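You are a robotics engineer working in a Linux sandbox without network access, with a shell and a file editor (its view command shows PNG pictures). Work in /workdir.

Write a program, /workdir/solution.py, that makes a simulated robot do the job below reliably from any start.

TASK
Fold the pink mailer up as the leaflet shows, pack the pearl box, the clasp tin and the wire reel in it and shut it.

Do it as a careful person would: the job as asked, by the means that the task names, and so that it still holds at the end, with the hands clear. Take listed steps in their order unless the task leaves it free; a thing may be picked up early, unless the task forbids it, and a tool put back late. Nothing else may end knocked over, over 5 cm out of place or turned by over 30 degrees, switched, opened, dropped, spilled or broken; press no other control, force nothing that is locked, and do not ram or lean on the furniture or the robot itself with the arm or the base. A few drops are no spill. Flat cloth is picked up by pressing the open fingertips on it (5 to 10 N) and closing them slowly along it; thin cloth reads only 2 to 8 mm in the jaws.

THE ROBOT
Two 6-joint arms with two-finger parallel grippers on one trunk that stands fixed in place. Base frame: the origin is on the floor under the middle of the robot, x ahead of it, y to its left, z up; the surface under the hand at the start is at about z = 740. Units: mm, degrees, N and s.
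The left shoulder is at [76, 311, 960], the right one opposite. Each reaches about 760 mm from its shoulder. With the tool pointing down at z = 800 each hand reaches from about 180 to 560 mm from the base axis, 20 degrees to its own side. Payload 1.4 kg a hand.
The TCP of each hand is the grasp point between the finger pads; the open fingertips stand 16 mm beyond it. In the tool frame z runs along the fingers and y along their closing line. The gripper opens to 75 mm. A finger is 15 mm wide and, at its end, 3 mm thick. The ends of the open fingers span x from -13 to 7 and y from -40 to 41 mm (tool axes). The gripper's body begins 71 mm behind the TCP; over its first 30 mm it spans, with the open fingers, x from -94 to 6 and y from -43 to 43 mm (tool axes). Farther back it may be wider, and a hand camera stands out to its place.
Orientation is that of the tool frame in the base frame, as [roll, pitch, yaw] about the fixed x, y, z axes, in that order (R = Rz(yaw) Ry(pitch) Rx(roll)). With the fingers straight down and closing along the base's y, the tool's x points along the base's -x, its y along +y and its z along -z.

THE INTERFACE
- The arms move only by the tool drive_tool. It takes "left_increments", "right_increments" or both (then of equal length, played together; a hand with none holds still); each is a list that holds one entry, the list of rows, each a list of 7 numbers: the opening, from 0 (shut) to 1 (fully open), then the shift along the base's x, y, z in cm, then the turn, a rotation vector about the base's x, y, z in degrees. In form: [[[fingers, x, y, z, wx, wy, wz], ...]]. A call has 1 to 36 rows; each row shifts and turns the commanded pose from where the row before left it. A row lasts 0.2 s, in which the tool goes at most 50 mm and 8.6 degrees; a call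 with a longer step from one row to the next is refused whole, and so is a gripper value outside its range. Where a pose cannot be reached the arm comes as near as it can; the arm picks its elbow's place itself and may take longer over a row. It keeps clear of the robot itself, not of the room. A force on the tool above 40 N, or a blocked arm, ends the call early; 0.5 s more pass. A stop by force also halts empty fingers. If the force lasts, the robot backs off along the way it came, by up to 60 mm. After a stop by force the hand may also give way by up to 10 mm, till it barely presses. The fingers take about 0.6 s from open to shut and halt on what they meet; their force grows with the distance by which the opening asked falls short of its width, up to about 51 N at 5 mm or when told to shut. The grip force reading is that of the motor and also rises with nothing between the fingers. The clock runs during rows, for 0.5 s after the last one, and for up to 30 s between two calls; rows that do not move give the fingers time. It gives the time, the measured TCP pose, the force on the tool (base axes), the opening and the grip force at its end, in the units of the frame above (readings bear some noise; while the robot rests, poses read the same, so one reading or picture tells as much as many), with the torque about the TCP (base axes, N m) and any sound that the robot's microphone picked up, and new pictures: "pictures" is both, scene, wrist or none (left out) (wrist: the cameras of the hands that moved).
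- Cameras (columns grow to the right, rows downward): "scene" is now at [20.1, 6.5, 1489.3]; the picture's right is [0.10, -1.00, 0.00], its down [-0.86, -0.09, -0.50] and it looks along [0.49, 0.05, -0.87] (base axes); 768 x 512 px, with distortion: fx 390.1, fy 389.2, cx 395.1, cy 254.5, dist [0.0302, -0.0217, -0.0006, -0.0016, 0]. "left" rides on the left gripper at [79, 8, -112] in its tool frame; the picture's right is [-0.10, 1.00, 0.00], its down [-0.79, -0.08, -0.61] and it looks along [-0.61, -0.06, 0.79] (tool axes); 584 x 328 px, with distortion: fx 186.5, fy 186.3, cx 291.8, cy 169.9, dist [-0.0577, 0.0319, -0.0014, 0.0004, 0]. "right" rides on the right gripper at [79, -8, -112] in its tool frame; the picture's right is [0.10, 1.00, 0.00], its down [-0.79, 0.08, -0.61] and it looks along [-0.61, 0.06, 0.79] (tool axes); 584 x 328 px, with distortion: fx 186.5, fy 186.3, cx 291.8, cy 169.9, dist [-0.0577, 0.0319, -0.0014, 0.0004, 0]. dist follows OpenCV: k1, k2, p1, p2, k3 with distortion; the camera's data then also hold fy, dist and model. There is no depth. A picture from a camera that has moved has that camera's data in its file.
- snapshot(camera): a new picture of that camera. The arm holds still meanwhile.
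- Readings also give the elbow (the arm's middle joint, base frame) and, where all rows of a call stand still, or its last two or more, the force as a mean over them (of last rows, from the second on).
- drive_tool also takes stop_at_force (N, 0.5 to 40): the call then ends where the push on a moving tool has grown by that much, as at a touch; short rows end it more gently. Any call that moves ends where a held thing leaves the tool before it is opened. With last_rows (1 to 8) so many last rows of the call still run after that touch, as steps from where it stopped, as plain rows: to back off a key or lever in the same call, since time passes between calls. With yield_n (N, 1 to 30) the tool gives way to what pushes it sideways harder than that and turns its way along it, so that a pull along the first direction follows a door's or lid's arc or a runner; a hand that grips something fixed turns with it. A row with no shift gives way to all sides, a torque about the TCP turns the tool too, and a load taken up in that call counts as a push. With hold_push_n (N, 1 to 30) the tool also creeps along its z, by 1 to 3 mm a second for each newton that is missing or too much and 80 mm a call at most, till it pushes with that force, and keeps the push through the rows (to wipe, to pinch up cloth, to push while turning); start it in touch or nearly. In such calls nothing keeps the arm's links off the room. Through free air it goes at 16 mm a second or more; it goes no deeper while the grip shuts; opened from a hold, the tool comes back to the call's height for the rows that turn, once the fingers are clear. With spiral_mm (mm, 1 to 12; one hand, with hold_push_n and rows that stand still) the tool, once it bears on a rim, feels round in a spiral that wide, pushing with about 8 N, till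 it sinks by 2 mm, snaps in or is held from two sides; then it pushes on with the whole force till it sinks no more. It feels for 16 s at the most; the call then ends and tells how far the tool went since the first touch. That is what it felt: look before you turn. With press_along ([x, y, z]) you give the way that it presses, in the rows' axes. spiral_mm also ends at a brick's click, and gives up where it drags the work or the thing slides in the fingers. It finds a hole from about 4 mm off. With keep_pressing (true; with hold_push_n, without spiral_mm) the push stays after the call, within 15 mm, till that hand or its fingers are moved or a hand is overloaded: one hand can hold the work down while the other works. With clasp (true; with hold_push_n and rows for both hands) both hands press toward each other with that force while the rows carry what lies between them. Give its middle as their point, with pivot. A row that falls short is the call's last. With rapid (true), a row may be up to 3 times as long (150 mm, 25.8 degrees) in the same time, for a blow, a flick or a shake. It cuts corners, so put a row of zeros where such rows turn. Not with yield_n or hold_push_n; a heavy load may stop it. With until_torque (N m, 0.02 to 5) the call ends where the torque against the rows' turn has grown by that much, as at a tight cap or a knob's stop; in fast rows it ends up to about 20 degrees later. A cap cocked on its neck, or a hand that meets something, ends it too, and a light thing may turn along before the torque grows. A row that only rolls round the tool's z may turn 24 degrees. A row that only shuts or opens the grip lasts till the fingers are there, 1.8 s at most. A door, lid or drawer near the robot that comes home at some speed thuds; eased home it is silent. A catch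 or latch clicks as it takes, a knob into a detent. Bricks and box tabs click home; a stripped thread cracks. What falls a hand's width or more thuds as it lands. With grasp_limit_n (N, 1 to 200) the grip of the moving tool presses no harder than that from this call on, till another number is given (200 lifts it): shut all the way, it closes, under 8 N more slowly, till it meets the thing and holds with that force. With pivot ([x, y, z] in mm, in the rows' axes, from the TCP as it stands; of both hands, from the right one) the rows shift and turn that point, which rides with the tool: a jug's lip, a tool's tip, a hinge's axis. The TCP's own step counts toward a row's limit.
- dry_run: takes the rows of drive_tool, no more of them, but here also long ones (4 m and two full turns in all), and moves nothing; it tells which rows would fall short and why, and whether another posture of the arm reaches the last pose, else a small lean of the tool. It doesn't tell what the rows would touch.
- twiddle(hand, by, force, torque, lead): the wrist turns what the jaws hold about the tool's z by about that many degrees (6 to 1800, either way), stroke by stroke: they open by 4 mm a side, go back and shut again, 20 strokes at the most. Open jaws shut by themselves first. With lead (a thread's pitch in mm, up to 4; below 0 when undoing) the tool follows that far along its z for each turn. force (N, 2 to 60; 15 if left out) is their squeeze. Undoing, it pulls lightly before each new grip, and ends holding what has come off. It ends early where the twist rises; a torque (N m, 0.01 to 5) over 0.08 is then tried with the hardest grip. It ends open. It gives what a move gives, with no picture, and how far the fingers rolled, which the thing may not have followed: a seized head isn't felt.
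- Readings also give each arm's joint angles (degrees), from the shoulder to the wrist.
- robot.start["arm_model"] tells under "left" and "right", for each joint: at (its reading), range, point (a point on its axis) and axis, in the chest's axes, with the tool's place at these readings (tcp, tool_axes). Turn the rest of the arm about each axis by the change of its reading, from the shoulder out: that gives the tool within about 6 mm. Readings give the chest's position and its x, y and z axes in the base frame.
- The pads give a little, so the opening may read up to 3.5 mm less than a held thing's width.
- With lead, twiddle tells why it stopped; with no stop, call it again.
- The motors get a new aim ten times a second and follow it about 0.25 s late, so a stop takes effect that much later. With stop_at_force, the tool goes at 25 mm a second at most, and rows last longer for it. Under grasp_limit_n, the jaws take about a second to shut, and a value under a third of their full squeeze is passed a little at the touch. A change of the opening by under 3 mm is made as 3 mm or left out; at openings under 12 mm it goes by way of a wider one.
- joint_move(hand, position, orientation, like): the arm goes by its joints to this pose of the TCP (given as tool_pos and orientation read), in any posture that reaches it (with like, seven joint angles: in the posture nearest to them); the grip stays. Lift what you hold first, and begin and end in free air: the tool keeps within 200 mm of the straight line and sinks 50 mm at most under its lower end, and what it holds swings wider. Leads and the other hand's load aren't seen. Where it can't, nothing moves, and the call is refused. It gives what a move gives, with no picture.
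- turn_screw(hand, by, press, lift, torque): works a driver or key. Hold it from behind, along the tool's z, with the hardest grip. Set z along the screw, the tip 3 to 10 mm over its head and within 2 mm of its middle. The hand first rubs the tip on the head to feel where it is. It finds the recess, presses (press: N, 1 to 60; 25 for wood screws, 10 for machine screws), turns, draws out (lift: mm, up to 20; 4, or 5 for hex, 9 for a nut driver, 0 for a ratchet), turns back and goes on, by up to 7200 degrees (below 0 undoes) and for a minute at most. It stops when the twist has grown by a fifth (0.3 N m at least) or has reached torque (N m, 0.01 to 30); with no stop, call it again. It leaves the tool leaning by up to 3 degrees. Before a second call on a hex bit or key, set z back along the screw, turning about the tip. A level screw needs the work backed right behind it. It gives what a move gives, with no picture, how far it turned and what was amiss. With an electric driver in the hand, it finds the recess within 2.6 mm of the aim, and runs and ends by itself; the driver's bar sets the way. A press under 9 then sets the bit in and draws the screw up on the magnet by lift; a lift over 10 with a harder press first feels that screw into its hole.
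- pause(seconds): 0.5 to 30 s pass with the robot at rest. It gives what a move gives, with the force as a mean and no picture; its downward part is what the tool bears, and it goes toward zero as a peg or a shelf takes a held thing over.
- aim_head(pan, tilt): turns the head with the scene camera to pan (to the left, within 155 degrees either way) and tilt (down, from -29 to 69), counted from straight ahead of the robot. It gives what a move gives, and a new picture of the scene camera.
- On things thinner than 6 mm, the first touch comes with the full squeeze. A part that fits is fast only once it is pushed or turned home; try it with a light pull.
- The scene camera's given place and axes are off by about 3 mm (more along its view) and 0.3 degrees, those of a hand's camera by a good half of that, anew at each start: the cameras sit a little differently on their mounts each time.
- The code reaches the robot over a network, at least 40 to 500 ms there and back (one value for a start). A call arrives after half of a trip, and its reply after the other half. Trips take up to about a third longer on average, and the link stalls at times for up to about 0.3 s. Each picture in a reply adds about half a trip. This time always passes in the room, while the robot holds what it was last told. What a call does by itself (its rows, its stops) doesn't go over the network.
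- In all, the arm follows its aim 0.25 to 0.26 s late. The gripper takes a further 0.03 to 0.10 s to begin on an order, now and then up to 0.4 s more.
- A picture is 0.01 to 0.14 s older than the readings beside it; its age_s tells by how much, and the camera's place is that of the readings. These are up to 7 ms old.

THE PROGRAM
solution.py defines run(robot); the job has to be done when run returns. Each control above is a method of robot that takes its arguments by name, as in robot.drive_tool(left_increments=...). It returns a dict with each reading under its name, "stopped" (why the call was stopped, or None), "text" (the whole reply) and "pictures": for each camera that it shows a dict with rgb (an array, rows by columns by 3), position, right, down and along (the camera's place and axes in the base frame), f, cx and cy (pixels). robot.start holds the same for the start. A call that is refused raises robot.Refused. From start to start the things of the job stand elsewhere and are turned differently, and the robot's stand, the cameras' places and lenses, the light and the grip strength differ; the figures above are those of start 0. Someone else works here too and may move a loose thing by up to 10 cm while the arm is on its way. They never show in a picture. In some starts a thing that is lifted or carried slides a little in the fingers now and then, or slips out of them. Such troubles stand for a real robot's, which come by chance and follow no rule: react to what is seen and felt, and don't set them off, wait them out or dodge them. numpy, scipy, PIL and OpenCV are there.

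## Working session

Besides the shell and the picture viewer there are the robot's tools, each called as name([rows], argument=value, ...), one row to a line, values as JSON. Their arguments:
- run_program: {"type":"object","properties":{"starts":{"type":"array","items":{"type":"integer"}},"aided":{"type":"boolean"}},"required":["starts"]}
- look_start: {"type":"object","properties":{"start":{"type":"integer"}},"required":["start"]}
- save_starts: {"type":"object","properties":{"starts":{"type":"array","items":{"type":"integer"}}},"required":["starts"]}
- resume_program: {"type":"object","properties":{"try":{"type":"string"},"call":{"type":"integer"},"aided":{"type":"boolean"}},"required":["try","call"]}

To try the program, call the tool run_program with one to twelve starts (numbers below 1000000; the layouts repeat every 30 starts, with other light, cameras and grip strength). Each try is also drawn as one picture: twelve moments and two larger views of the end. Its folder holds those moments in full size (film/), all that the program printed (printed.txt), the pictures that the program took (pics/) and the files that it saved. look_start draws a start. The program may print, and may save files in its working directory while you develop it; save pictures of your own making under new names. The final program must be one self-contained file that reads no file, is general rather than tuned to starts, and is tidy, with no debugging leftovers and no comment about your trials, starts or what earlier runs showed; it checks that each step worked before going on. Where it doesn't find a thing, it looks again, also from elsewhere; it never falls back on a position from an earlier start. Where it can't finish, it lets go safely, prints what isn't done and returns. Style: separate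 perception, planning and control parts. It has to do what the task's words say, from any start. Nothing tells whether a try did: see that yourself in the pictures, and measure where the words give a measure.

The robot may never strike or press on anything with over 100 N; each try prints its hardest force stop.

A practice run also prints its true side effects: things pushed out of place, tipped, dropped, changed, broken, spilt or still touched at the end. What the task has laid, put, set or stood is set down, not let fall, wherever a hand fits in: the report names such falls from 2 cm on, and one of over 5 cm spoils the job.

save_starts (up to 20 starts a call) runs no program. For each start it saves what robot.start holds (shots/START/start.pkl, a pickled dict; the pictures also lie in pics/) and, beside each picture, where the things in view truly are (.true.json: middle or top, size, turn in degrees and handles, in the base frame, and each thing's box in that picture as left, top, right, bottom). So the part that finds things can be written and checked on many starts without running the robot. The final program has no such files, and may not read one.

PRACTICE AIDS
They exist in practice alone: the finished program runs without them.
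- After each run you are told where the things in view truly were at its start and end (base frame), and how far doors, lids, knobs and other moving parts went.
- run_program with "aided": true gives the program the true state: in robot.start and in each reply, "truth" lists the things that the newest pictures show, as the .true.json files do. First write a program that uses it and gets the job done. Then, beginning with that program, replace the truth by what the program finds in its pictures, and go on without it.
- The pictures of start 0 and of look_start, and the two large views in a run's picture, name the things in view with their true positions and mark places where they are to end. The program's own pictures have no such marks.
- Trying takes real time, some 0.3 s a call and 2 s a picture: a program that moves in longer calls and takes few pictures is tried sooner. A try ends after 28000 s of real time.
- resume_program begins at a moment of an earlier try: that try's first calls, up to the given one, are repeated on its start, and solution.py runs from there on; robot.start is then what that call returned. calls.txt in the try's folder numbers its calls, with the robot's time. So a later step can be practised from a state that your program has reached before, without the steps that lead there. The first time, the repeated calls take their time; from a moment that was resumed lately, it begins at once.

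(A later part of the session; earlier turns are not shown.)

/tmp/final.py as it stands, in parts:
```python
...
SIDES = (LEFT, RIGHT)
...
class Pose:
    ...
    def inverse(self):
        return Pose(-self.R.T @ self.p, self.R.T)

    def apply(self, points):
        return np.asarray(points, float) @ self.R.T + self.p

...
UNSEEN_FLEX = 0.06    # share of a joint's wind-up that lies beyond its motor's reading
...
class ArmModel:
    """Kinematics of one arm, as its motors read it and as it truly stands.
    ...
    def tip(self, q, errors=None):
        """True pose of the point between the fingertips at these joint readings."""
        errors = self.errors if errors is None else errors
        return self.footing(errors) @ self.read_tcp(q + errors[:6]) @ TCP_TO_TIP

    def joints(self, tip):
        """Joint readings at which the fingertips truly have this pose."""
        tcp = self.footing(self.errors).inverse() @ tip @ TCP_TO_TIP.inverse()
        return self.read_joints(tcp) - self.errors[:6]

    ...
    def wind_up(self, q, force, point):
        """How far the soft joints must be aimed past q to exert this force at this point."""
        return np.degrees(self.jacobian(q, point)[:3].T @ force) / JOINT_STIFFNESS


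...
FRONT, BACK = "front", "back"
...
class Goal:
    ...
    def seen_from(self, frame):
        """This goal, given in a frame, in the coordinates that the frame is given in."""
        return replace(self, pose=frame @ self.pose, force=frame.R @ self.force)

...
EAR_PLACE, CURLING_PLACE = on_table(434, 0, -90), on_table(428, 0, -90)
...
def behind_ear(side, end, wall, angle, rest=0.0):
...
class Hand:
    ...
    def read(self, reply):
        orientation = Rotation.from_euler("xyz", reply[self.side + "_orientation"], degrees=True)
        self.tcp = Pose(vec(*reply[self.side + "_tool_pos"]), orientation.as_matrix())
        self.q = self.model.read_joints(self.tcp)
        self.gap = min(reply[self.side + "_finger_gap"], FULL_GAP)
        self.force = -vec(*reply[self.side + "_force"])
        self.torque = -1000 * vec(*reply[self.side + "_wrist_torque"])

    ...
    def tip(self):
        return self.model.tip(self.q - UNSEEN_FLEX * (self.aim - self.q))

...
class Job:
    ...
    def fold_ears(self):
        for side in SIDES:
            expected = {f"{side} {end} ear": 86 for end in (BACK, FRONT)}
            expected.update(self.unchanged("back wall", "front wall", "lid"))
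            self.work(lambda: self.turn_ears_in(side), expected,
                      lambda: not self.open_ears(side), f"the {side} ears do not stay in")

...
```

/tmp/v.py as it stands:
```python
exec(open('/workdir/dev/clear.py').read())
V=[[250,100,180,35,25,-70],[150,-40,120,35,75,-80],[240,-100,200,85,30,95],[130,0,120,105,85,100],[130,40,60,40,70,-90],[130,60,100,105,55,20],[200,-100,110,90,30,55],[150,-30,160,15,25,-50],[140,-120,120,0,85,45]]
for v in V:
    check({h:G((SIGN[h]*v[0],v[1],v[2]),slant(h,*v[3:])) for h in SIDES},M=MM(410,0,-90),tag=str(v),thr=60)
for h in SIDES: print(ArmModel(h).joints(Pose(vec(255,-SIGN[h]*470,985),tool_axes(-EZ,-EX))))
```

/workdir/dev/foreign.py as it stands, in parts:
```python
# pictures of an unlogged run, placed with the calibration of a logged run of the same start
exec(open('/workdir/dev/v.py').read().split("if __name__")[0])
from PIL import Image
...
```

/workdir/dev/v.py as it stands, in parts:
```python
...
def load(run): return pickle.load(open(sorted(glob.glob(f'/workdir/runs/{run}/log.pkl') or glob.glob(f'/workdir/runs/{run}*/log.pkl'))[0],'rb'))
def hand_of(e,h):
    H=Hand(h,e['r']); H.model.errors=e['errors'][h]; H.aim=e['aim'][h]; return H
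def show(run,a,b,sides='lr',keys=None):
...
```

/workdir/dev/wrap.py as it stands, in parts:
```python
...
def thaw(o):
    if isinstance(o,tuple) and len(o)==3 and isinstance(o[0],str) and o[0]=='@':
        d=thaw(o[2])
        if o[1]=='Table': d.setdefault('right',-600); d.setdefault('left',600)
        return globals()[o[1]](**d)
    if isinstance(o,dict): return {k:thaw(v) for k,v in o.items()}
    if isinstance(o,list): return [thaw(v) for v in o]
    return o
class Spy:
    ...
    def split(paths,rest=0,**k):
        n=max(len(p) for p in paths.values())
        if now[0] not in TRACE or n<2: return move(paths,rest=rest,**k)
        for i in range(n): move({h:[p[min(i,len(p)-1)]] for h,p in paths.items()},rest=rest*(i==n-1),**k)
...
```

```bash
cd /workdir && grep -n "def " src/e_planning.py | head -100; sed -n '/^def behind_ear/,/^def righting/p' src/e_planning.py; cat dev/v.py; cat dev/wrap.py
```

```text
16:    def towards(self, other, share):
21:    def distance(self, other):
27:    def seen_from(self, frame):
31:    def shifted(self, x=0.0, y=0.0, z=0.0):
34:    def backed(self, distance):
37:    def opened(self, gap):
40:    def pushing(self, force):
44:def slant(side, azimuth, elevation, roll=0.0):
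56:def reach(side, outward, y, z, *angles):
61:def bearing_down(axes, press, lean=0.1):
66:def panel_pose(name, angles):
70:def crease_moment(name, angle, rest=0.0, set_share=0.6):
86:def clear_of_table(side):
91:def gate(side):
96:def viewpoint(side, view):
111:def square_place(table):
116:def lifting_place(table):
121:def short_of_leaflet(mailer, frame, table):
126:def slide_frames(mailer, target, table, share=1.0, count=6):
137:def heading_from(model, point):
141:def pointing(heading, elevation):
146:def ease(model, pose):
153:def slide_tracks(model, spots, frames, table, elevations):
171:def plan_slide(models, mailer, target, table):
190:def dragging(poses, press=5.0, friction=0.7):
205:    def __init__(self, side, name, spot, azimuth, elevation):
214:    def start(self, inward=0.0):
219:    def landed(self, start):
223:    def swung(self, landed, angle, width, load=1.0, share=1.0):
229:    def release(self, landed, width, gap):
251:def floor_hold(side, outward, y, angles, way):
264:def bracing(hold, push):
274:def lifting(wall, wing=None, gap=0.0, rest=None):
288:def way_onto_wing(wall, wing):
297:def behind_back_wall(angle, rest):
299:    def at(*values):
309:def back_wall_under(tip):
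315:def way_behind_back_wall(angle):
322:def on_front_edge(angle, rest):
332:def under_front_wall(angle, rest):
334:    def at(*values):
344:def behind_ear(side, end, wall, angle, rest=0.0):
356:def way_behind_ear(side, end, wall, angle):
361:def righting(side, end, angle):
369:def before_wing(side, angle):
387:def rolling(side, outer, bend, distance, gap, elevation, lean, outward, upward):
398:def rolled(side, gap):
402:def plan_roll(side, outer, bend):
411:    def astride(outer, bend, wider=0.0):
421:def on_wall_top(side, down=0.0):
425:def locked_side(side):
436:def lid_lean(mailer):
441:def lid_poses(lean, tuck=0.0, wing=88.0):
446:def front_wall_grip(side, gap=0.0):
450:def curling(lean, tuck, gap=0.0, loaded=False):
459:def way_onto_tuck(lean, tuck):
467:def wing_grip(side, wing, lean, gap=0.0, down=0.0):
474:def folding_wing(side, wing, lean, frame):
480:def on_ridge(lean, down=0.0):
486:def backstop():
492:def astride_ridge(lean, tuck, down=0.0, inward=0.0, wide=False):
503:def curling_in(lean, tuck):
511:def off_tuck(lean, down=0.0):
518:def on_lid(lean, down=0.0):
536:def around_item(spot, axes, floor):
541:def packing_elevation(item):
545:def plan_grasp(model, item, elevations=(90, 82, 74, 66, 57, 50, 45), leans=(0, -6, 6, -12, 12)):
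562:def plan_packing_grasp(model, item):
567:def packing_hands(items):
574:def packing_way(side, item):
585:def working_area(mailer, table):
595:def room_from(area, point):
599:def plan_parking(model, item, others, area, table):
def behind_ear(side, end, wall, angle, rest=0.0):
    name, stages = f"{side} {end} ear", (0, 45, 90, 120, 152)
    first, last = {BACK: (vec(84, 36, 60), vec(12, 42, 10)), FRONT: (vec(35, 42, -15), vec(88, 46, 5))}[end]
    ear = panel_pose(name, {end + " wall": wall, name: angle})
    height = np.interp(angle, stages, (10, 15, 24, 17, 10))
    force = ear.R[:, 2] * crease_moment(name, angle, rest) / 43
    force[2] += 0 if rest else np.interp(angle, stages, (0, 0.4, 0, -1.2, -1.8))
    x, y, z = ear.apply(vec(SIGN[side] * 138, END_SIGN[end] * (HALF_DEPTH + height), -5))
    axes = slant(side, *first + (last - first) * np.clip(angle / 152, 0, 1))
    return Goal(Pose(vec(x, y, max(z, 10)), axes), 0, force)


def way_behind_ear(side, end, wall, angle):
    start = behind_ear(side, end, wall, min(angle - 20, -30)).shifted(y=0.75 * END_SIGN[end] * max(0, -angle - 24))
    return [start.shifted(SIGN[side] * 50, 0, 60), start.shifted(SIGN[side] * 25, 0, 8), start]


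def righting(side, end, angle):
import sys,glob,pickle,json
src=open('/tmp/final.py').read(); exec(src); w=open('/workdir/dev/wrap.py').read(); exec(w[:w.index('class Spy')])
def load(run): return pickle.load(open(sorted(glob.glob(f'/workdir/runs/{run}/log.pkl') or glob.glob(f'/workdir/runs/{run}*/log.pkl'))[0],'rb'))
def hand_of(e,h):
    H=Hand(h,e['r']); H.model.errors=e['errors'][h]; H.aim=e['aim'][h]; return H
def show(run,a,b,sides='lr',keys=None):
    prev=None
    for e in load(run)['log']:
        if not a<=e['n']<=b: continue
        F=thaw(e['frame']); o=f"{e['n']} {e['where'][:9]}"
        if 'left_tool_pos' in e['r']:
            for h in SIDES:
                if h[0] not in sides: continue
                H=hand_of(e,h); t=F.inverse()@H.tip; g=thaw(e['goal'][h]).seen_from(F.inverse())
                o+=f" {h[0]}{t.p} e{t.p-g.pose.p} F{F.R.T@H.force} g{H.gap:.0f}"
        if 'scene' in e['r']['pictures'] and e['raw']:
            o+=f" => {[int(v) for v in e['raw']['centre'][:2]]} {e['raw']['yaw']:.0f} t{e['raw']['tilt']} "+' '.join(f'{abbr(k)}{v:.0f}'+'?'*(k not in e['fresh']) for k,v in sorted(e['ang'].items()) if (abbr(k) in keys if keys else abs(v)>2))
        if e['call']=='snapshot' and 'scene' not in e['r']['pictures']: continue
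        import re; o=re.sub(r'\s+',' ',o).replace('[ ','[').replace('.','').replace('-0','0')
        if e['call']=='snapshot' and prev: prev+=o[o.find(' =>'):] if '=>' in o else ''
        else:
            if prev: print(prev)
            prev=o
    print(prev)
if __name__=='__main__':
    a=sys.argv; show(a[1],int(a[2]),int(a[3]),a[4] if len(a)>4 else 'lr',a[5].split(',') if len(a)>5 else None)
import pickle, base64, time, zlib, traceback, sys
np.set_printoptions(precision=0, suppress=True, linewidth=200)
def abbr(n): return ''.join(w[0] for w in n.split()).upper() if ' ' in n else n
def things(r):
    t=r.get('truth',[]); return t['things'] if isinstance(t,dict) else t
def freeze(o):
    if isinstance(o,(Pose,Goal,Mailer,Item,Table,Hold)): return ('@',type(o).__name__,freeze(vars(o)))
    if isinstance(o,dict): return {k:freeze(v) for k,v in o.items()}
    if isinstance(o,list): return [freeze(v) for v in o]
    return o
def thaw(o):
    if isinstance(o,tuple) and len(o)==3 and isinstance(o[0],str) and o[0]=='@':
        d=thaw(o[2])
        if o[1]=='Table': d.setdefault('right',-600); d.setdefault('left',600)
        return globals()[o[1]](**d)
    if isinstance(o,dict): return {k:thaw(v) for k,v in o.items()}
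    if isinstance(o,list): return [thaw(v) for v in o]
    return o
class Spy:
    def __init__(s,robot): s.robot=robot; s.start=robot.start; s.Refused=robot.Refused; s.n=0; s.log=[]; s.ang={}; s.items={}; s.fresh=set(); s.M=None; s.raw=None; s.job=None; s.t=0; s.take(robot.start)
    def take(s,r):
        seen={}; s.t=r.get('time_s',s.t)
        for x in things(r):
            if x['name']=='pink mailer': s.M=on_table(*x['centre'][:2],x['yaw']); s.raw=x
            elif 'now' in x: n=x['name'][12:]; n='tuck' if 'tuck' in n else n; s.ang[n]=x['now']; seen[n]=x
            elif 'pink' not in x['name']: s.items[x['name']]=x
        if not seen or s.M is None: return
        s.fresh=set(seen); ax=lambda n: s.M.R.T@vec(*seen[n]['axis'])
        def tilt(n,e):
            u=ax(n)*(-1 if 'right' in n else 1)*e; return np.degrees(np.arctan2(u[2],u[1]*e))
        def put(n,v):
            if n not in s.fresh and len(v): s.ang[n]=float(np.mean(v)); s.fresh.add(n)
        for end,e in END_SIGN.items(): put(end+' wall',[tilt(n,e) for n in seen if n.endswith(end+' ear')])
        if 'back wall' in s.fresh: put('lid',[wrap(tilt(n,1)-s.ang['back wall']) for n in seen if 'wing' in n])
    def where(s):
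        f=sys._getframe(); o=[]
        while f:
            if isinstance(f.f_locals.get('self'),Job) and f.f_code.co_name not in('work','look','<lambda>'): o.append(f.f_code.co_name)
            f=f.f_back
        return o[0] if o else ''
    def __getattr__(s,k):
        def f(**kw):
            r=getattr(s.robot,k)(**kw); s.n+=1; s.take(r); j=s.job
            q={a:b for a,b in r.items() if a!='pictures'}; q['pictures']={c:{a:b for a,b in p.items() if a!='rgb'} for c,p in r.get('pictures',{}).items()}
            s.log.append(dict(n=s.n,where=s.where(),call=k,r=q,ang=dict(s.ang),fresh=set(s.fresh),raw=s.raw,frame=freeze(j.hands.frame),mailer=freeze(j.eyes.mailer),items=freeze(j.eyes.items),
                goal={h:freeze(j.motion[h].goal) for h in SIDES},aim={h:j.motion[h].aim for h in SIDES},errors={h:j.motion[h].model.errors for h in SIDES},scene=j.eyes.calibration.scene_errors))
            odd=[x for x in r['text'].split('\n') if not x.startswith(('left_','right_','chest','head','time_s','left joints','right joints','stops so far'))]
            if odd and k not in('snapshot','aim_head'): print(' !',s.n,s.where(),' | '.join(odd)[:110])
            return r
        return f
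def state_of(job,spy,step):
    e=job.eyes; d=dict(step=step,n=spy.n,ang=spy.ang,table=e.table,mailer=e.mailer,items=e.items,backdrop=e.backdrop,scene=e.calibration.scene_errors,packers=job.packers)
    for h in SIDES: a=job.motion[h]; d[h]=[a.model.errors,a.aim,a.trim,a.goal]
    return base64.b64encode(zlib.compress(pickle.dumps(freeze(d)))).decode()
def restore(job,spy,state):
    d=thaw(pickle.loads(zlib.decompress(base64.b64decode(state)))); e=job.eyes; spy.n=d['n']; spy.ang={**d['ang'],**spy.ang}
    e.table,e.mailer,e.items,e.backdrop,e.calibration.scene_errors,job.packers=[d[k] for k in('table','mailer','items','backdrop','scene','packers')]; job.hands.frame=e.mailer.frame
    for h in SIDES: a=job.motion[h]; a.model.errors,a.aim,a.trim,a.goal=d[h]
    if AT:
        x=thaw(pickle.loads(zlib.decompress(base64.b64decode(AT)))); spy.n=x['n']; spy.ang={**x['ang'],**spy.ang}; e.mailer,e.items,job.hands.frame=x['mailer'],x['items'],x['frame']
        for h in SIDES: a=job.motion[h]; a.aim,a.goal=x['aim'][h],x['goal'][h]; a.trim=a.aim-a.aim_for(a.goal)
        job.steps=lambda: [('go',lambda: go(job))]*(d['step']+1)
    return d['step']
def run(robot):
    spy=Spy(robot); job=Job(spy); spy.job=job; first=restore(job,spy,STATE) if STATE else 0; states={}; V=open('verbose.txt','w'); looks=[]
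    look=job.eyes.look; t0=time.process_time(); now=[first]
    def loud(expected=None,cameras=()):
        n0=spy.n; before=freeze(job.mailer); look(expected,cameras); m=job.mailer; f=m.frame
        looks.append(dict(n0=n0,n=spy.n,expected=expected,cameras=cameras,before=before,after=freeze(m),where=spy.where()))
        o=f'{spy.n} {spy.where()} {f.p[:2]} {yaw_of(f):.0f}'
        if spy.M: o+=f' d{f.p[:2]-spy.M.p[:2]} {wrap(yaw_of(f)-yaw_of(spy.M)):.0f} t{spy.raw["tilt"]}'
        print(o,*[f'{abbr(k)} {m.angles[k]:.0f}/{spy.ang.get(k,0):.0f}'+'?'*(k not in spy.fresh) for k in expected or ()],file=V)
    job.eyes.look=loud
    init=Setback.__init__
    def noisy(self,*a): init(self,*a); print(' setback',spy.n,spy.where(),str(a[0])[:60]); print(' setback',spy.n,spy.where(),a,file=V)
    Setback.__init__=noisy
    play=job.motion._play
    def traced(*a,**k):
        play(*a,**k)
        if now[0] in TRACE: r=job.motion.reply; [spy.snapshot(camera=c) for c in ['scene']+[c for c in SIDES if c in TRACE]]; job.motion.reply=r
    job.motion._play=traced
    move=job.motion.move
    def split(paths,rest=0,**k):
        n=max(len(p) for p in paths.values())
        if now[0] not in TRACE or n<2: return move(paths,rest=rest,**k)
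        for i in range(n): move({h:[p[min(i,len(p)-1)]] for h,p in paths.items()},rest=rest*(i==n-1),**k)
    job.motion.move=split
    work=job.work
    def counted(action,expected,done,trouble,*a,**k):
        def d():
            ok=done()
            if not ok or a and not a[0](): print(' redo',spy.n,trouble[4:],*[f'{abbr(k)} {job.angles[k]:.0f}/{spy.ang.get(k,0):.0f}' for k in expected])
            return ok
        if now[0] in TRACE and STATE: k['tries']=1
        work(action,expected,d,trouble,*a,**k)
    job.work=counted
    try:
        for i,(name,step) in enumerate(job.steps()):
            if i<first: continue
            now[0]=i; states[i]=(spy.n,state_of(job,spy,i)); print('--',i,name,spy.n,spy.t,file=V)
            if i>UNTIL: break
            step()
        print('DONE',end=' ')
    except (Failure,Setback,robot.Refused) as e: print('FAILED step',now[0],spy.n,repr(e)[:150])
    except Exception: print(traceback.format_exc()[-900:])
    finally:
        pickle.dump(dict(log=spy.log,states=states,looks=looks,table=freeze(job.eyes.table),backdrop=job.eyes.backdrop),open('log.pkl','wb')); V.close()
        print(f'calls {spy.n} t {spy.t:.0f} cpu {time.process_time()-t0:.0f}')
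```

```bash
cd /workdir && ls runs | tail -50 | tr '\n' ' '; for r in runs/15[0-9]* runs/16*; do [ -f $r/verbose.txt ] && grep -H "fold_ears\|LFE.*LBE\|RFE.*RBE" $r/verbose.txt | grep -v "tip_\|lock\|roll" | head -0; done; cat runs/156_start99/verbose.txt | tail -32
```

```text
150_start70 150_start71 150_start72 150_start73 150_start74 150_start75 151_start76 151_start77 151_start78 151_start79 151_start80 151_start81 151_start82 151_start83 151_start84 151_start85 151_start86 151_start87 152_start78 152_start85 152_start86 153_start85 153_start86 154_start78 154_start85 154_start86 154_start88 154_start89 154_start90 154_start91 154_start92 155_start100 155_start101 155_start102 155_start103 155_start104 155_start93 155_start94 155_start95 155_start96 155_start97 155_start98 155_start99 156_start99 157_start99 158_start99 159_start99 160_start99 161_start99 162_start99 77 slide [403. -11.] -85 d[-1. -3.] 0 t0
87 slide [394.  -1.] -90 d[-1. -4.] 0 t0
94 calibrate [394.  -1.] -90 d[-1. -4.] 0 t0
-- 3 lifting the flaps off the table 95 219.0
108 attempt [391.   4.] -90 d[-3. -1.] 0 t0 FW 5/6
129 attempt [402.  11.] -90 d[-3. -1.] -0 t0 FW 22/22
141 attempt [402.  11.] -90 d[-4. -1.] 1 t0 LIW 20/20
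155 attempt [405.  17.] -90 d[-3. -1.] -0 t0 RIW 20/20
-- 4 folding the back wall up 155 466.8
164 slide [410. -73.] -119 d[-3. -2.] 0 t0
175 slide [402. -87.] -129 d[-3. -1.] 0 t0
188 attempt [403. -87.] -128 d[-3. -1.] 1 t0 RLW 19/20
217 attempt [406. -92.] -130 d[-4. -1.] 0 t0 BW 53/54 lid 2/-1 RLW 5/2
228 slide [425. -34.] -112 d[-3. -2.] -0 t0
267 attempt [428. -35.] -111 d[-3. -2.] 1 t0 BW 91/90 lid -19/-18 LBE -34/-32? RBE -30/-29 RLW -15/-15 FW 17/17
-- 5 folding the front wall up 267 719.9
277 slide [436.  -8.] -97 d[-2. -2.] 0 t0
287 slide [435.  -5.] -95 d[-1. -2.] 1 t0
314 attempt [435.  -6.] -94 d[-3. -2.] 1 t0 FW 38/38 BW 85/84 lid -20/-17
341 attempt [446. -13.] -88 d[-3. -2.] -0 t0 FW 87/87 LFE -12/-12 RFE -11/-12 BW 84/83 lid -20/-17
-- 6 folding the four ears in 341 856.3
352 take_front_wall [434.  -1.] -90 d[-2. -1.] 1 t0
356 bring_to [433.  -1.] -91 d[-3. -1.] 0 t0
390 attempt [433.  -1.] -90 d[-3. -1.] 1 t0 LBE 91/91 LFE 97/88 BW 82/80 FW 78/78 lid -20/-17
433 attempt [434.  -1.] -91 d[-3. -1.] 0 t0 RBE 91/89 RFE 89/90 BW 83/80 FW 77/76 lid -21/-17
-- 7 rolling and locking the left side wall 433 1018.5
 setback 475 snap_tabs ('stopped in row 6 (right hand): the force on the tool passed its limit at 40 N (the readings are from after the stop); the commanded pose is now the measured one',)
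485 attempt [424.  -2.] -87 d[-3. -2.] 0 t0 LOW 52/51 LWT 27/56 LIW 88/57 BW 88/85 FW 86/87 lid -22/-17 LLW -3/0
494 take_front_wall [441.  -1.] -90 d[-1. -2.] -0 t0
498 bring_to [440.  -1.] -90 d[-2. -2.] 1 t0
560 attempt [443.   1.] -91 d[-3. -2.] 0 t0 LOW 89/90 LWT 74/80 LIW 82/99 BW 91/88 FW 88/88 lid -22/-17 LLW -2/0
-- 8 rolling and locking the right side wall 560 1241.6
```

```bash
cd /workdir && python3 - <<'P'
import glob,re
for r in sorted(glob.glob('runs/1[3-5][0-9]_*')):
    try: t=open(r+'/verbose.txt').read()
    except: continue
    if '-- 6' not in t or '-- 7' not in t: continue
    s=t[t.index('-- 6'):t.index('-- 7')]
    ears=[re.sub(r' lid.*','',l.split(' t',1)[1][2:]) for l in s.split('\n') if 'attempt' in l and 'E ' in l]
    def n(a,b):
        if a not in t: return '-'
        x=t[t.index(a):t.index(b)] if b in t else t[t.index(a):]
        return f"{x.count('attempt')}/{x.count('setback')}"
    print(r[5:],' | '.join(e.strip() for e in ears),' L',n('-- 7','-- 8'),'R',n('-- 8','-- 9'))
P
```

```text
130_start4 LBE 94/92 LFE 100/91 BW 87/84 FW 80/80 | RBE 92/91 RFE 96/89 BW 86/84 FW 81/81  L 1/0 R 1/0
131_start10 LBE 92/90 LFE 96/89 BW 81/79 FW 80/79 | RBE 91/90 RFE 97/90 BW 81/79 FW 79/78  L 1/0 R 1/0
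131_start11 LBE 93/91 LFE 93/91 BW 82/80 FW 79/78 | RBE 91/88 RFE 96/89 BW 82/78 FW 80/80  L 1/0 R 1/0
131_start12 LBE 91/90 LFE 87/91 BW 83/81 FW 77/77 | RBE 93/88 RFE 98/90 BW 83/81 FW 79/78  L 1/0 R 1/0
131_start13 LBE 91/90 LFE 95/95 BW 80/78 FW 73/72 | RBE 94/92 RFE 93/92 BW 80/78 FW 78/77  L 1/0 R 1/0
131_start5 LBE 93/91 LFE 81/72 BW 81/78 FW 67/68 | RBE 90/90 RFE 95/91 BW 80/78 FW 77/77  L 3/0 R 1/0
131_start7 LBE 91/91 LFE 88/90 BW 77/76 FW 78/78 | RBE 93/90? RFE 90/92 BW 78/76 FW 78/78  L 1/0 R 1/0
133_start13 LBE 93/91 LFE 98/94 BW 83/81 FW 78/77 | RBE 93/90 RFE 99/96 BW 83/81 FW 77/76  L 1/0 R 1/0
133_start15 LBE 94/91 LFE 86/77 BW 80/78 FW 71/71 | RBE 91/89 RFE 93/92 BW 79/77 FW 78/78  L 1/0 R 1/0
133_start18 LBE 93/92 LFE 98/92 BW 83/81 FW 77/77 | RBE -40/-39 RFE -13/-13 BW 83/81 FW 77/77 | RBE 92/89 RFE 98/90 BW 85/82 FW 80/80  L 1/0 R 1/0
133_start19 LBE 91/91 LFE 94/94 BW 79/78 FW 81/80 | RBE 92/90 RFE 89/90 BW 80/79 FW 79/78  L 1/0 R 1/0
133_start20 LBE 93/90 LFE 91/89 BW 77/76 FW 78/77 | RBE 91/90 RFE 101/91 BW 78/77 FW 78/78  L 1/0 R 1/0
134_start17 LBE 94/91 LFE 100/93 BW 80/78 FW 80/79 | RBE 89/88 RFE 85/90 BW 80/77 FW 78/77  L 1/0 R 1/0
134_start22 LBE 93/91 LFE 91/92 BW 77/76 FW 82/81 | RBE 91/90 RFE 91/91 BW 77/75 FW 78/77  L 1/0 R 1/0
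134_start23 LBE 94/92 LFE 92/91 BW 78/77 FW 77/77 | RBE 93/89 RFE 89/90 BW 78/77 FW 78/77  L 1/0 R 1/0
134_start24 LBE 90/89 LFE 89/86 BW 79/78 FW 70/70 | RBE 93/90 RFE 90/90 BW 78/77 FW 78/77  L 1/0 R 1/0
134_start26 LBE 93/91 LFE 92/87 BW 78/76 FW 80/80 | RBE 90/89 RFE 91/90 BW 77/76 FW 76/76  L 1/0 R 1/0
134_start27 LBE 92/90 LFE 99/90 BW 80/79 FW 79/79 | RBE 94/92 RFE 91/90 BW 81/79 FW 80/80  L 1/1 R 1/0
134_start28 LBE 89/89 LFE 94/89 BW 83/81 FW 78/77 | RBE 91/88 RFE 97/89 BW 83/80 FW 80/80  L 1/0 R 1/0
134_start29 LBE 92/90 LFE 87/92 BW 81/79 FW 79/78 | RBE 93/92 RFE 91/90 BW 81/78 FW 80/79  L 1/0 R 1/0
143_start60 LBE 91/91 LFE 97/89 BW 84/82 FW 80/79 | RBE 90/89 RFE 97/90 BW 83/81 FW 78/77  L 1/0 R 1/0
143_start61 LBE 89/88 LFE 95/90 BW 80/79 FW 80/79 | RBE 90/88 RFE 98/92 BW 80/78 FW 76/75  L 1/0 R 1/0
143_start62 LBE 89/89 LFE 96/91 BW 83/81 FW 75/75 | RBE 94/90 RFE 94/91 BW 84/80 FW 78/78  L 1/0 R 1/0
143_start63 LBE 90/90 LFE 91/88 BW 78/77 FW 79/78 | RBE 91/88 RFE 95/88 BW 77/76 FW 78/78  L 1/0 R 1/0
143_start64 LBE 92/90 LFE 99/92 BW 83/81 FW 77/77 | RBE 93/91 RFE 103/90 BW 84/81 FW 80/80  L 1/0 R 1/0
143_start65 LBE 92/90 LFE 96/89 BW 81/79 FW 77/77 | RBE 91/90 RFE 88/89 BW 81/79 FW 78/78  L 1/0 R 1/0
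143_start66 LBE 93/91 LFE 90/89 BW 82/81 FW 79/80 | RBE 91/90 RFE 90/89 BW 82/81 FW 79/78  L 1/0 R 1/0
143_start67 LBE 89/89 LFE 90/92 BW 79/80 FW 78/77 | RBE 92/88 RFE 99/90 BW 79/78 FW 77/77  L 1/0 R 1/0
150_start68 LBE 93/89 LFE 101/91 BW 75/74 FW 77/77 | RBE 91/91 RFE 91/90 BW 76/74 FW 79/78  L 1/0 R 1/0
150_start69 LBE 91/91 LFE 90/91 BW 83/81 FW 77/77 | RBE 94/91 RFE 91/91 BW 83/81 FW 79/78  L 1/0 R 1/0
150_start70 LBE 94/92 LFE 90/89 BW 80/77 FW 75/76 | RBE 91/90 RFE 91/90 BW 79/77 FW 78/78  L 1/0 R 1/0
150_start71 LBE 89/90 LFE 94/90 BW 83/81 FW 80/79 | RBE 94/90 RFE 93/90 BW 83/80 FW 80/80  L 1/1 R 1/0
150_start72 LBE 92/91 LFE 91/91 BW 82/80 FW 78/77 | RBE 92/90 RFE 89/90 BW 82/80 FW 79/78  L 1/0 R 1/0
150_start73 LBE 94/94 LFE 88/91 BW 78/78 FW 82/81 | RBE 94/90 RFE 93/92 BW 78/78 FW 79/78  L 1/0 R 1/0
150_start74 LBE 92/91 LFE 89/90 BW 77/76 FW 80/80 | RBE 92/89 RFE 88/89 BW 78/76 FW 79/78  L 1/0 R 1/0
150_start75 LBE 92/90 LFE 91/81 BW 77/76 FW 71/71 | RBE 89/88 RFE 92/93 BW 77/76 FW 75/75  L 1/0 R 1/0
152_start78 LBE 92/91 LFE 102/91 BW 78/76 FW 80/80 | RBE 94/92 RFE 85/93 BW 78/76 FW 78/78  L 1/0 R 0/0
153_start85 LBE 88/89 LFE 92/91 BW 83/82 FW 77/77 | RBE 93/90 RFE 92/91 BW 83/81 FW 79/78  L 0/0 R -
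153_start86 LBE -27/-26? LFE -13/-14 BW 79/77 FW 87/87 | LBE 89/88 LFE 85/92 BW 79/77 FW 80/80 | RBE 93/90 RFE 99/90 BW 80/77 FW 79/78  L 0/0 R -
154_start78 LBE 93/92 LFE 99/90 BW 82/80 FW 82/81 | RBE 93/91 RFE 76/90 BW 82/80 FW 80/79  L 1/0 R 1/0
154_start85 LBE 90/90 LFE 85/90 BW 79/78 FW 80/80 | RBE 93/90 RFE 92/89 BW 80/79 FW 80/80  L 1/1 R 2/0
154_start86 LBE 91/90 LFE 89/91 BW 78/78 FW 77/76 | RBE 93/90 RFE 89/89 BW 79/77 FW 79/78  L 1/0 R 1/0
154_start88 LBE 93/90 LFE 91/90 BW 83/80 FW 78/77 | RBE 89/88 RFE 95/90 BW 84/81 FW 81/79  L 1/0 R 1/0
154_start89 LBE 92/90 LFE 97/91 BW 81/80 FW 81/80 | RBE 91/89 RFE 88/90 BW 83/80 FW 78/78  L 1/0 R 1/0
154_start90 LBE 91/90 LFE 93/91 BW 81/79 FW 81/81 | RBE 90/87 RFE 93/91 BW 81/80 FW 80/79  L 1/0 R 1/0
154_start91 LBE 91/89 LFE 97/90 BW 81/78 FW 80/80 | RBE 89/88 RFE 92/88 BW 81/78 FW 78/77  L 1/0 R 1/0
154_start92 LBE 87/88 LFE 92/88 BW 83/81 FW 78/77 | RBE 92/90 RFE 98/92 BW 84/81 FW 78/78  L 1/0 R 1/0
156_start99 LBE 91/91 LFE 97/88 BW 82/80 FW 78/78 | RBE 91/89 RFE 89/90 BW 83/80 FW 77/76  L 2/1 R 0/0
```

```bash
cd /workdir && cat > dev/earlog.py <<'P'
import sys
sys.argv=sys.argv[:1]+sys.argv[1:]
args=sys.argv[1:]; sys.argv=sys.argv[:1]
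exec(open('/workdir/dev/v.py').read().replace("__name__=='__main__'","False"))
for run in args:
    L=load(run); print('==',run)
    es=[e for e in L['log'] if e['where'] in('turn_ears_in',)]
    # first contiguous block
    blocks=[[es[0]]]
    for a,b in zip(es,es[1:]):
        if b['n']-a['n']>6: blocks.append([])
        blocks[-1].append(b)
    for blk in blocks:
        ps=[e['n'] for e in blk if e['call']=='pause']
        if len(ps)<2: continue
        F=thaw(blk[-1]['frame']); 
        h='left' if (F.inverse()@hand_of([e for e in blk if e['n']==ps[1]][0],'left').tip).p[2]<20 and (F.inverse()@hand_of([e for e in blk if e['n']==ps[1]][0],'left').tip).p[1]<-20 else 'right'
        if h!='left': continue
        show(run,ps[0]+3,ps[1]+2,'l')
        break
P
python3 dev/earlog.py 150_start75 131_start5 133_start15 154_start88 154_start91
```

```text
== 150_start75
334 turn_ears l[-179 -85 72] e[0 -1 2] F[-2 -3 1] g0
335 turn_ears l[-129 -85 12] e[0 -1 1] F[1 0 0] g0
336 turn_ears l[-128 -33 16] e[1 -3 -1] F[1 2 2] g0
337 turn_ears l[-84 -22 21] e[1 -7 -2] F[2 1 -1] g0
338 turn_ears l[-61 -47 8] e[-1 -15 -4] F[1 -1 -1] g0
339 turn_ears l[-60 -46 7] e[-1 -13 -5] F[1 1 -4] g0
340 turn_ears l[-61 -45 7] e[-1 -12 -6] F[2 3 -4] g0
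341 turn_ears l[-57 -26 8] e[3 6 -4] F[1 0 -1] g0
342 turn_ears l[-55 -21 8] e[4 11 -5] F[1 1 -1] g0
343 turn_ears l[-99 -7 33] e[1 7 5] F[1 0 0] g0
344 turn_ears l[-183 -38 75] e[1 0 2] F[-1 -1 1] g0
== 131_start5
315 turn_ears l[-182 -84 65] e[-3 -1 -4] F[1 -4 2] g0
316 turn_ears l[-180 -84 71] e[-1 -1 2] F[2 1 0] g0
317 turn_ears l[-129 -82 11] e[1 1 1] F[1 1 -1] g0
318 turn_ears l[-129 -35 20] e[0 -4 1] F[1 2 0] g0
319 turn_ears l[-82 -21 24] e[3 -5 -1] F[1 2 -1] g0
320 turn_ears l[-60 -47 9] e[0 -14 -5] F[2 2 -2] g0
321 turn_ears l[-60 -44 7] e[0 -11 -7] F[0 2 -1] g0
322 turn_ears l[-60 -43 7] e[0 -10 -6] F[1 2 -3] g0
323 turn_ears l[-58 -28 8] e[2 5 -5] F[1 1 -1] g0
324 turn_ears l[-58 -27 8] e[1 6 -5] F[-1 1 -1] g0
325 turn_ears l[-101 -7 33] e[-1 8 4] F[0 0 -2] g0
326 turn_ears l[-184 -42 75] e[1 -2 1] F[-1 -1 1] g0
== 133_start15
348 turn_ears l[-179 -85 71] e[0 -1 1] F[0 -3 1] g0
349 turn_ears l[-127 -85 12] e[1 0 2] F[1 0 -1] g0
350 turn_ears l[-127 -83 11] e[2 1 0] F[0 -1 -2] g0
351 turn_ears l[-129 -84 10] e[0 0 -1] F[-1 0 0] g0
352 turn_ears l[-130 -31 17] e[-1 -1 -1] F[1 3 -1] g0
353 turn_ears l[-82 -20 23] e[3 -5 0] F[2 3 -2] g0
354 turn_ears l[-60 -46 8] e[-1 -14 -4] F[2 0 -1] g0
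355 turn_ears l[-60 -46 7] e[0 -14 -6] F[3 -1 -4] g0
356 turn_ears l[-61 -46 7] e[-2 -13 -6] F[3 0 -6] g0
357 turn_ears l[-60 -44 7] e[0 -11 -6] F[6 6 -9] g0
358 turn_ears l[-57 -22 9] e[2 11 -4] F[2 2 -2] g0
359 turn_ears l[-99 -5 31] e[1 9 4] F[-1 -5 1] g0
360 turn_ears l[-184 -39 75] e[0 0 2] F[-1 -1 0] g0
== 154_start88
427 turn_ears l[-179 -84 69] e[0 -1 -1] F[0 -1 0] g0
428 turn_ears l[-128 -85 11] e[1 -1 1] F[1 1 1] g0
429 turn_ears l[-129 -84 9] e[0 0 -1] F[0 1 -1] g0
430 turn_ears l[-127 -30 18] e[2 0 0] F[1 3 0] g0
431 turn_ears l[-80 -20 23] e[5 -5 0] F[1 1 -1] g0
432 turn_ears l[-60 -47 8] e[-1 -15 -5] F[0 3 -2] g0
433 turn_ears l[-59 -42 5] e[0 -9 -8] F[2 2 -2] g0
434 turn_ears l[-58 -35 6] e[1 -2 -7] F[0 -3 -1] g0
435 turn_ears l[-59 -34 5] e[0 -1 -8] F[1 0 -1] g0
436 turn_ears l[-59 -34 5] e[0 -1 -8] F[0 0 0] g0
437 turn_ears l[-98 -16 29] e[2 -1 1] F[-1 -4 2] g0
438 turn_ears l[-186 -40 74] e[-1 -1 0] F[-2 -2 1] g0
== 154_start91
377 turn_ears l[-179 -83 69] e[1 0 -1] F[-1 -4 2] g0
378 turn_ears l[-128 -82 9] e[2 1 -1] F[0 -1 3] g0
379 turn_ears l[-130 -83 9] e[0 0 -1] F[-2 0 1] g0
380 turn_ears l[-129 -31 16] e[0 0 -3] F[1 3 -2] g0
381 turn_ears l[-82 -22 22] e[3 -6 -3] F[2 1 0] g0
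382 turn_ears l[-60 -48 5] e[0 -15 -8] F[1 1 0] g0
383 turn_ears l[-58 -41 6] e[1 -8 -8] F[0 -1 -1] g0
384 turn_ears l[-58 -39 5] e[1 -6 -9] F[0 1 -1] g0
385 turn_ears l[-60 -34 5] e[-1 -1 -9] F[-1 1 -1] g0
386 turn_ears l[-60 -34 5] e[-1 -1 -9] F[0 1 0] g0
387 turn_ears l[-101 -17 27] e[-1 -1 -2] F[-2 -3 2] g0
388 turn_ears l[-184 -39 74] e[1 0 -1] F[-1 1 1] g0
```

```bash
cd /workdir && cat src/c_mailer.py | sed -n 1,119p; sed -n 40,84p src/e_planning.py; sed -n 245,272p src/e_planning.py
```

```text
# ======================================================================================
# Model of the mailer
# ======================================================================================

CARD = 3.0
HALF_WIDTH, HALF_DEPTH, WALL = 98.2, 56.5, 63.0
HEM, TABS = ("outer wall", "wall top", "inner wall"), 2    # of each side wall
FRONT, BACK = "front", "back"
END_SIGN = {FRONT: -1, BACK: 1}


@dataclass
class Panel:
    """A panel of the flat blank: it hangs on its parent by a crease and reaches outward from it."""
    parent: str
    crease: np.ndarray
    outward: np.ndarray
    outline: np.ndarray

    @property
    def axis(self):
        return vec(self.outward[1], -self.outward[0], 0)

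    @property
    def length(self):
        return ((self.outline - self.crease) @ self.outward).max()


def blank_panels():
    def panel(parent, crease, outward, outline):
        return Panel(parent, vec(*crease, 0), outward, np.array([(x, y, 0.0) for x, y in outline]))

    def mirrored(half):
        return half + [(-x, y) for x, y in half[::-1]]

    notch = [(11.5 * sin(a), -119.5 + 11.5 * cos(a)) for a in (12, 38, 64, 90)]
    corner = [(60 + 22 * cos(a), 264 + 22 * sin(a)) for a in np.linspace(0, 90, 5)]
    ear = [(95, 59.5), (146.8, 59.5), (146.8, 102), (121, 117), (95, 117.8)]
    panels = {
        "base": panel(None, (0, 0), EY, mirrored([(98.2, -56.5), (98.2, 56.5)])),
        "front wall": panel("base", (0, -56.5), -EY, mirrored(notch + [(95, -119.5), (95, -56.5)])),
        "back wall": panel("base", (0, 56.5), EY, mirrored([(95, 56.5), (95, 119.5)])),
        "lid": panel("back wall", (0, 119.5), EY, mirrored([(87, 119.5), (87, 229)])),
        "tuck": panel("lid", (0, 229), EY, mirrored([(81, 229)] + corner))}
    for side, sign in SIGN.items():
        for name, parent, crease, outline in (
                ("front ear", "front wall", (95, -88), [(x, -y) for x, y in ear[::-1]]),
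                ("back ear", "back wall", (95, 88), ear),
                ("outer wall", "base", (98.2, 0),
                 [(98.2, -58.2), (161.2, -58.2), (161.2, 58.2), (98.2, 58.2)]),
                ("wall top", side + " outer wall", (161.2, 0),
                 [(161.2, -55.5), (168.1, -54.6), (168.1, 54.6), (161.2, 55.5)]),
                ("inner wall", side + " wall top", (168.1, 0),
                 [(168.1, -54.6), (229.7, -52), (229.7, 52), (168.1, 54.6)]),
                ("lid wing", "lid", (87, 190),
                 [(87, 122), (97, 124.5), (107, 130.3), (118, 140), (130, 154.5), (139.3, 170),
                  (139.3, 205.5), (87, 224)])):
            panels[f"{side} {name}"] = panel(parent, (sign * crease[0], crease[1]), sign * EX,
                                             [(sign * x, y) for x, y in outline[::sign]])
    return panels


PANELS = blank_panels()
CREASES = [name for name in PANELS if name != "base"]


@dataclass
class Mailer:
    """Where the mailer lies and how far each crease is folded."""
    frame: Pose
    angles: dict = field(default_factory=lambda: dict.fromkeys(CREASES, 0.0))

    def folded(self, angles):
        return Mailer(self.frame, {**self.angles, **angles})

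    def placed(self, frame):
        return Mailer(frame, self.angles)

    def placements(self):
        """For each panel, the pose that takes its middle plane from the blank to the mailer's frame."""
        poses = {"base": Pose(EZ * CARD / 2)}
        for name in CREASES:
            panel = PANELS[name]
            fold = Pose(np.zeros(3)).turned(panel.axis * self.angles[name], panel.crease)
            poses[name] = poses[panel.parent] @ fold
        return poses

    def corners(self):
        return self.frame.apply(np.vstack([pose.apply(PANELS[name].outline)
                                           for name, pose in self.placements().items()]))


ITEM_HEIGHT = 16.0


@dataclass
class Item:
    """A thing to be packed, the width at which it is gripped, and where it lies.

    Its colour reaches from its top down to the height `coloured_from`.
    """
    name: str
    footprint: np.ndarray
    width: float
    round: bool
    coloured_from: float
    pose: Pose = None

    def corners(self, pose=None):
        return (pose or self.pose).apply(np.vstack([self.footprint + EZ * z
                                                    for z in (self.coloured_from, ITEM_HEIGHT)]))


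def things_to_pack():
    circle = np.array([(cos(a), sin(a), 0) for a in range(0, 360, 20)])
    return [Item("pearl box", np.array(list(product((-35, 35), (-23, 23), [0.0]))), 46, False, 3),
            Item("clasp tin", 22 * circle, 44, True, 6), Item("wire reel", 24 * circle, 48, True, 13)]


    def pushing(self, force):
        return replace(self, force=force)


def slant(side, azimuth, elevation, roll=0.0):
    """Tool orientation for work on the mailer.

    The fingers point towards the lid at azimuth 0 and inward from the hand's own side at 90,
    and elevation tips them down. At roll 0 the jaws close level, with the camera underneath.
    """
    ahead = vec(-SIGN[side] * sin(azimuth), cos(azimuth), 0)
    beside = vec(-SIGN[side] * cos(azimuth), -sin(azimuth), 0)
    below = -ahead * sin(elevation) - EZ * cos(elevation)
    return tool_axes(ahead * cos(elevation) - EZ * sin(elevation), below * cos(roll) + beside * sin(roll))


def reach(side, outward, y, z, *angles):
    """A goal so far out on the hand's own side, with the tool slanted by the angles."""
    return Goal(Pose(vec(SIGN[side] * outward, y, z), slant(side, *angles)))


def bearing_down(axes, press, lean=0.1):
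    """A downward force that leans a little along the fingers, so that they do not slide back."""
    return press * (lean * unit(axes[:, 2] * vec(1, 1, 0)) - EZ)


def panel_pose(name, angles):
    return Mailer(None).folded(angles).placements()[name]


def crease_moment(name, angle, rest=0.0, set_share=0.6):
    """Moment (N mm) to hold a crease that rested at `rest` and takes a set as it is bent farther."""
    width = np.ptp(PANELS[name].outline @ PANELS[name].axis)
    return 0.026 * width * max(0, angle - max(rest, set_share * (angle - 12)))


# ---- Places to wait and to look from ------------------------------------------------

TIPPING_PLACE, WORK_PLACE = on_table(425, -25, -110), on_table(440, 0, -90)
EAR_PLACE, CURLING_PLACE = on_table(434, 0, -90), on_table(428, 0, -90)
FIRST_VIEWS = [(250, 100, 180, 35, 25, -70), (150, -40, 120, 35, 75, -80),
               (240, -100, 200, 85, 30, 95), (130, 0, 120, 105, 85, 100)]
CLOSE_VIEWS = [(130, 40, 60, 40, 70, -90), (130, 60, 100, 105, 55, 20), (200, -100, 110, 90, 30, 55),
               (150, -30, 160, 15, 25, -50), (140, -120, 120, 0, 85, 45)]

    """A hand's hold on the mailer, and the way by which it comes and goes."""
    side: str
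    goal: Goal
    way: list


def floor_hold(side, outward, y, angles, way):
    """Shut fingertips that press on the base; the way is given as offsets from them."""
    spot = reach(side, outward, y, CARD, *angles)
    return Hold(side, spot.pushing(bearing_down(spot.pose.R, 15)),
                [spot.shifted(SIGN[side] * out, back, up) for out, back, up in way + [(0, 0, 6)]])


LIFT_HOLD = floor_hold(LEFT, -15, -12, (5, 53, -85), [(0, -15, 77)])
BACK_HOLD = floor_hold(LEFT, 0, -14, (12, 35, 90), [(0, 0, 77)])
FRONT_HOLD = floor_hold(LEFT, 78, 25, (77, 51, -25), [(40, -25, 110), (5, -5, 50)])
SIDE_HOLDS = {side: floor_hold(side, 58, -9, (14, 62, 12), [(10, -30, 110), (0, -5, 50)]) for side in SIDES}


def bracing(hold, push):
    """The holding hand's goal while the other one pushes: it takes up what friction does not."""
    level, down = push.force * vec(1, 1, 0), max(0, -push.force[2])
    size = max(np.linalg.norm(level), 1e-6)
    return hold.goal.pushing(hold.goal.force * max(0.65, 1 - down / 30)
                             - 0.8 * level * max(0, size - 0.35 * down) / size)


# ---- Back and front walls -----------------------------------------------------------
```

```bash
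cd /workdir && cat > dev/earlog.py <<'P'
import sys
args=sys.argv[1:]; sys.argv=sys.argv[:1]
exec(open('/workdir/dev/v.py').read().replace("__name__=='__main__'","False"))
import re
for run in args:
    L=load(run); log={e['n']:e for e in L['log']}; o=[]
    for e in L['log']:
        if e['where']=='turn_ears_in' and e['call']=='pause':
            F=thaw(e['frame']); 
            def err(x,h):
                t=F.inverse()@hand_of(x,h).tip; g=thaw(x['goal'][h]).seen_from(F.inverse()); return t.p-g.pose.p,g.pose.p
            h=[h for h in SIDES if err(e,h)[1][2]>5][0]; g=err(e,h)[1]; k=e['n']
            while np.allclose(err(log[k-1],h)[1],g): k-=1
            o.append(f"{h[0]}{'B' if g[1]>0 else 'F'} "+' '.join('%d,%d'%tuple(np.round(err(log[j],h)[0][1:])) for j in range(k,e['n']+1))+' >%d,%d'%tuple(np.round(err(log[e['n']+1],h)[0][1:])))
    print(run[4:].replace('start',''),' | '.join(o))
P
python3 dev/earlog.py 150_start75 131_start5 133_start15 134_start24 131_start13 154_start88 154_start89 154_start90 154_start91 154_start92 150_start70 150_start72 143_start62 143_start61
```

```text
75 lB -2,-3 1,-1 0,-2 0,-2 >-2,-2 | lF -15,-4 -13,-5 -12,-6 6,-4 11,-5 >7,5 | rB -3,-3 2,-1 1,-1 -2,-4 -3,-4 >-2,1 | rF -12,-2 -7,-7 -2,-7 0,-7 0,-7 >0,3
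5 lB -2,-6 0,-7 0,-6 >-2,-5 | lF -14,-5 -11,-7 -10,-6 5,-5 6,-5 >8,4 | rB -3,-3 0,-1 0,-1 >-3,-2 | rF -13,-6 -9,-10 -3,-10 1,-10 1,-11 >1,1
15 lB -3,-3 0,-5 0,-5 >0,-2 | lF -14,-4 -14,-6 -13,-6 -11,-6 11,-4 >9,4 | rB -3,-1 1,-1 3,0 -1,-2 -1,-2 >-3,-1 | rF -13,-7 -9,-10 -2,-12 -1,-12 0,-11 >0,-1
24 lB 0,-3 0,-3 >2,1 | lF -13,-4 -10,-6 -9,-6 -7,-7 5,-6 >7,6 | rB -1,1 1,1 1,1 0,1 0,1 >-1,1 | rF -13,-3 -8,-7 -2,-7 -2,-7 -1,-7 >0,1
13 lB 0,-2 1,-2 0,-2 0,-3 0,-3 >-1,-3 | lF -14,-6 -13,-6 -13,-6 -12,-6 10,-4 >3,0 | rB -2,-6 0,-5 1,-5 1,-5 1,-5 >-2,-5 | rF -12,-7 -7,-10 -3,-11 -2,-12 -2,-12 >-1,-2
88 lB -1,-3 0,-4 -1,-4 0,-4 >-3,-3 | lF -15,-5 -9,-8 -2,-7 -1,-8 -1,-8 >-1,1 | rB 2,-4 2,-3 -1,-6 -2,-7 -2,-7 >0,-4 | rF -11,-8 -7,-11 -3,-10 -1,-11 -1,-11 >0,-2
89 lB -1,-5 0,-4 0,-4 >0,-3 | lF -13,-7 -12,-7 0,-7 0,-7 0,-7 >-1,-3 | rB -1,1 0,1 >-2,1 | rF -14,-6 -9,-9 -2,-9 -1,-9 -1,-9 >0,1
90 lB 1,-2 1,-2 >0,-2 | lF -13,-4 -7,-6 -6,-6 -6,-6 -4,-6 >1,0 | rB -1,-4 1,-3 1,-2 -2,-5 -2,-6 >-2,-3 | rF -13,-7 -9,-9 -1,-10 -1,-9 -1,-9 >-2,-1
91 lB -1,-5 0,-5 -1,-6 >-1,-4 | lF -15,-8 -8,-8 -6,-9 -1,-9 -1,-9 >-1,-2 | rB -1,0 0,0 >0,1 | rF -13,-5 -7,-8 -2,-7 0,-8 0,-8 >-1,3
92 lB -1,-5 -1,-4 >0,-4 | lF -10,-6 -11,-6 -9,-6 4,-6 4,-6 >1,-3 | rB -3,-3 1,-4 1,-3 -1,-5 0,-4 >-2,-2 | rF -14,-7 -9,-10 -4,-10 1,-10 1,-10 >-2,0
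70 lB -1,-5 1,-6 1,-6 >1,-4 | lF -15,-4 -11,-7 0,-5 2,-6 2,-6 >-2,1 | rB -3,-4 1,-4 1,-3 >-1,-5 | rF -14,-8 -8,-10 -4,-12 0,-12 1,-12 >0,-2
72 lB -1,-3 0,-3 2,-2 0,-3 0,-4 >-2,-4 | lF -13,-6 -12,-7 -3,-7 -1,-7 -1,-7 >-2,-2 | rB -2,-5 0,-4 0,-4 >-1,-3 | rF -14,-8 -8,-11 -2,-11 1,-11 1,-11 >0,-1
62 lB 0,-5 0,-5 >-3,-6 | lF -14,-5 -12,-7 -4,-6 2,-6 3,-7 >-1,1 | rB -1,-3 1,-1 1,-2 >-1,-2 | rF -14,-7 -9,-10 -2,-10 0,-12 0,-12 >-1,0
61 lB 0,-2 1,-1 1,-1 0,-2 0,-2 >-2,-3 | lF -14,-4 -8,-6 -1,-7 1,-6 1,-6 >0,1 | rB 0,-4 0,-4 >0,-4 | rF -12,-10 -11,-10 -8,-10 7,-10 8,-10 >-1,-2
```

```bash
cd /workdir && python3 - <<'P'
exec(open('/tmp/final.py').read())
np.set_printoptions(precision=1,suppress=True)
for side in SIDES:
    m=ArmModel(side)
    for end in (BACK,FRONT):
        for a in (45,90,110,130,152):
            g=behind_ear(side,end,85,a); G=g.seen_from(EAR_PLACE); q=m.joints(G.pose)
            lead=(1+UNSEEN_FLEX)*m.wind_up(q,G.force,G.pose.apply(G.contact))
            print(side,end,a,g.pose.p,g.force,EAR_PLACE.R.T@(m.tip(q+lead).p-m.tip(q).p))
P
```

```text
left back 45 [-128.9   31.    18.8] [ 0.6 -0.6  0.5] [ 4.2 -4.4  1.4]
left back 90 [-100.    15.8   29.2] [ 1.5 -0.   0. ] [ 7.7 -1.   3.9]
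left back 110 [-85.   16.2  24.4] [ 1.7  0.6 -0.9] [ 7.4 -0.2  2.9]
left back 130 [-71.2  21.8  19.4] [ 1.6  1.3 -1.5] [6.4 1.7 2.6]
left back 152 [-59.4  32.9  13.6] [ 1.1  2.1 -2. ] [3.8 4.1 2.2]
left front 45 [-128.9  -31.    18.8] [0.6 0.6 0.5] [4.4 7.5 6.9]
left front 90 [-100.   -15.8   29.2] [1.5 0.  0. ] [ 7.5 -0.   3.9]
left front 110 [-85.  -16.2  24.4] [ 1.7 -0.6 -0.9] [ 5.9 -8.5 -1.4]
left front 130 [-71.2 -21.8  19.4] [ 1.6 -1.3 -1.5] [  3.1 -16.6  -5.9]
left front 152 [-59.4 -32.9  13.6] [ 1.1 -2.1 -2. ] [ -1.5 -24.3  -9.5]
right back 45 [128.9  31.   18.8] [-0.6 -0.6  0.5] [-4.2 -4.4  1.4]
right back 90 [100.   15.8  29.2] [-1.5 -0.   0. ] [-7.7 -1.   3.9]
right back 110 [85.  16.2 24.4] [-1.7  0.6 -0.9] [-7.4 -0.2  2.9]
right back 130 [71.2 21.8 19.4] [-1.6  1.3 -1.5] [-6.4  1.7  2.6]
right back 152 [59.4 32.9 13.6] [-1.1  2.1 -2. ] [-3.8  4.1  2.2]
right front 45 [128.9 -31.   18.8] [-0.6  0.6  0.5] [-4.4  7.5  6.9]
right front 90 [100.  -15.8  29.2] [-1.5  0.   0. ] [-7.5 -0.   3.9]
right front 110 [ 85.  -16.2  24.4] [-1.7 -0.6 -0.9] [-5.9 -8.5 -1.4]
right front 130 [ 71.2 -21.8  19.4] [-1.6 -1.3 -1.5] [ -3.1 -16.6  -5.9]
right front 152 [ 59.4 -32.9  13.6] [-1.1 -2.1 -2. ] [  1.5 -24.3  -9.5]
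```

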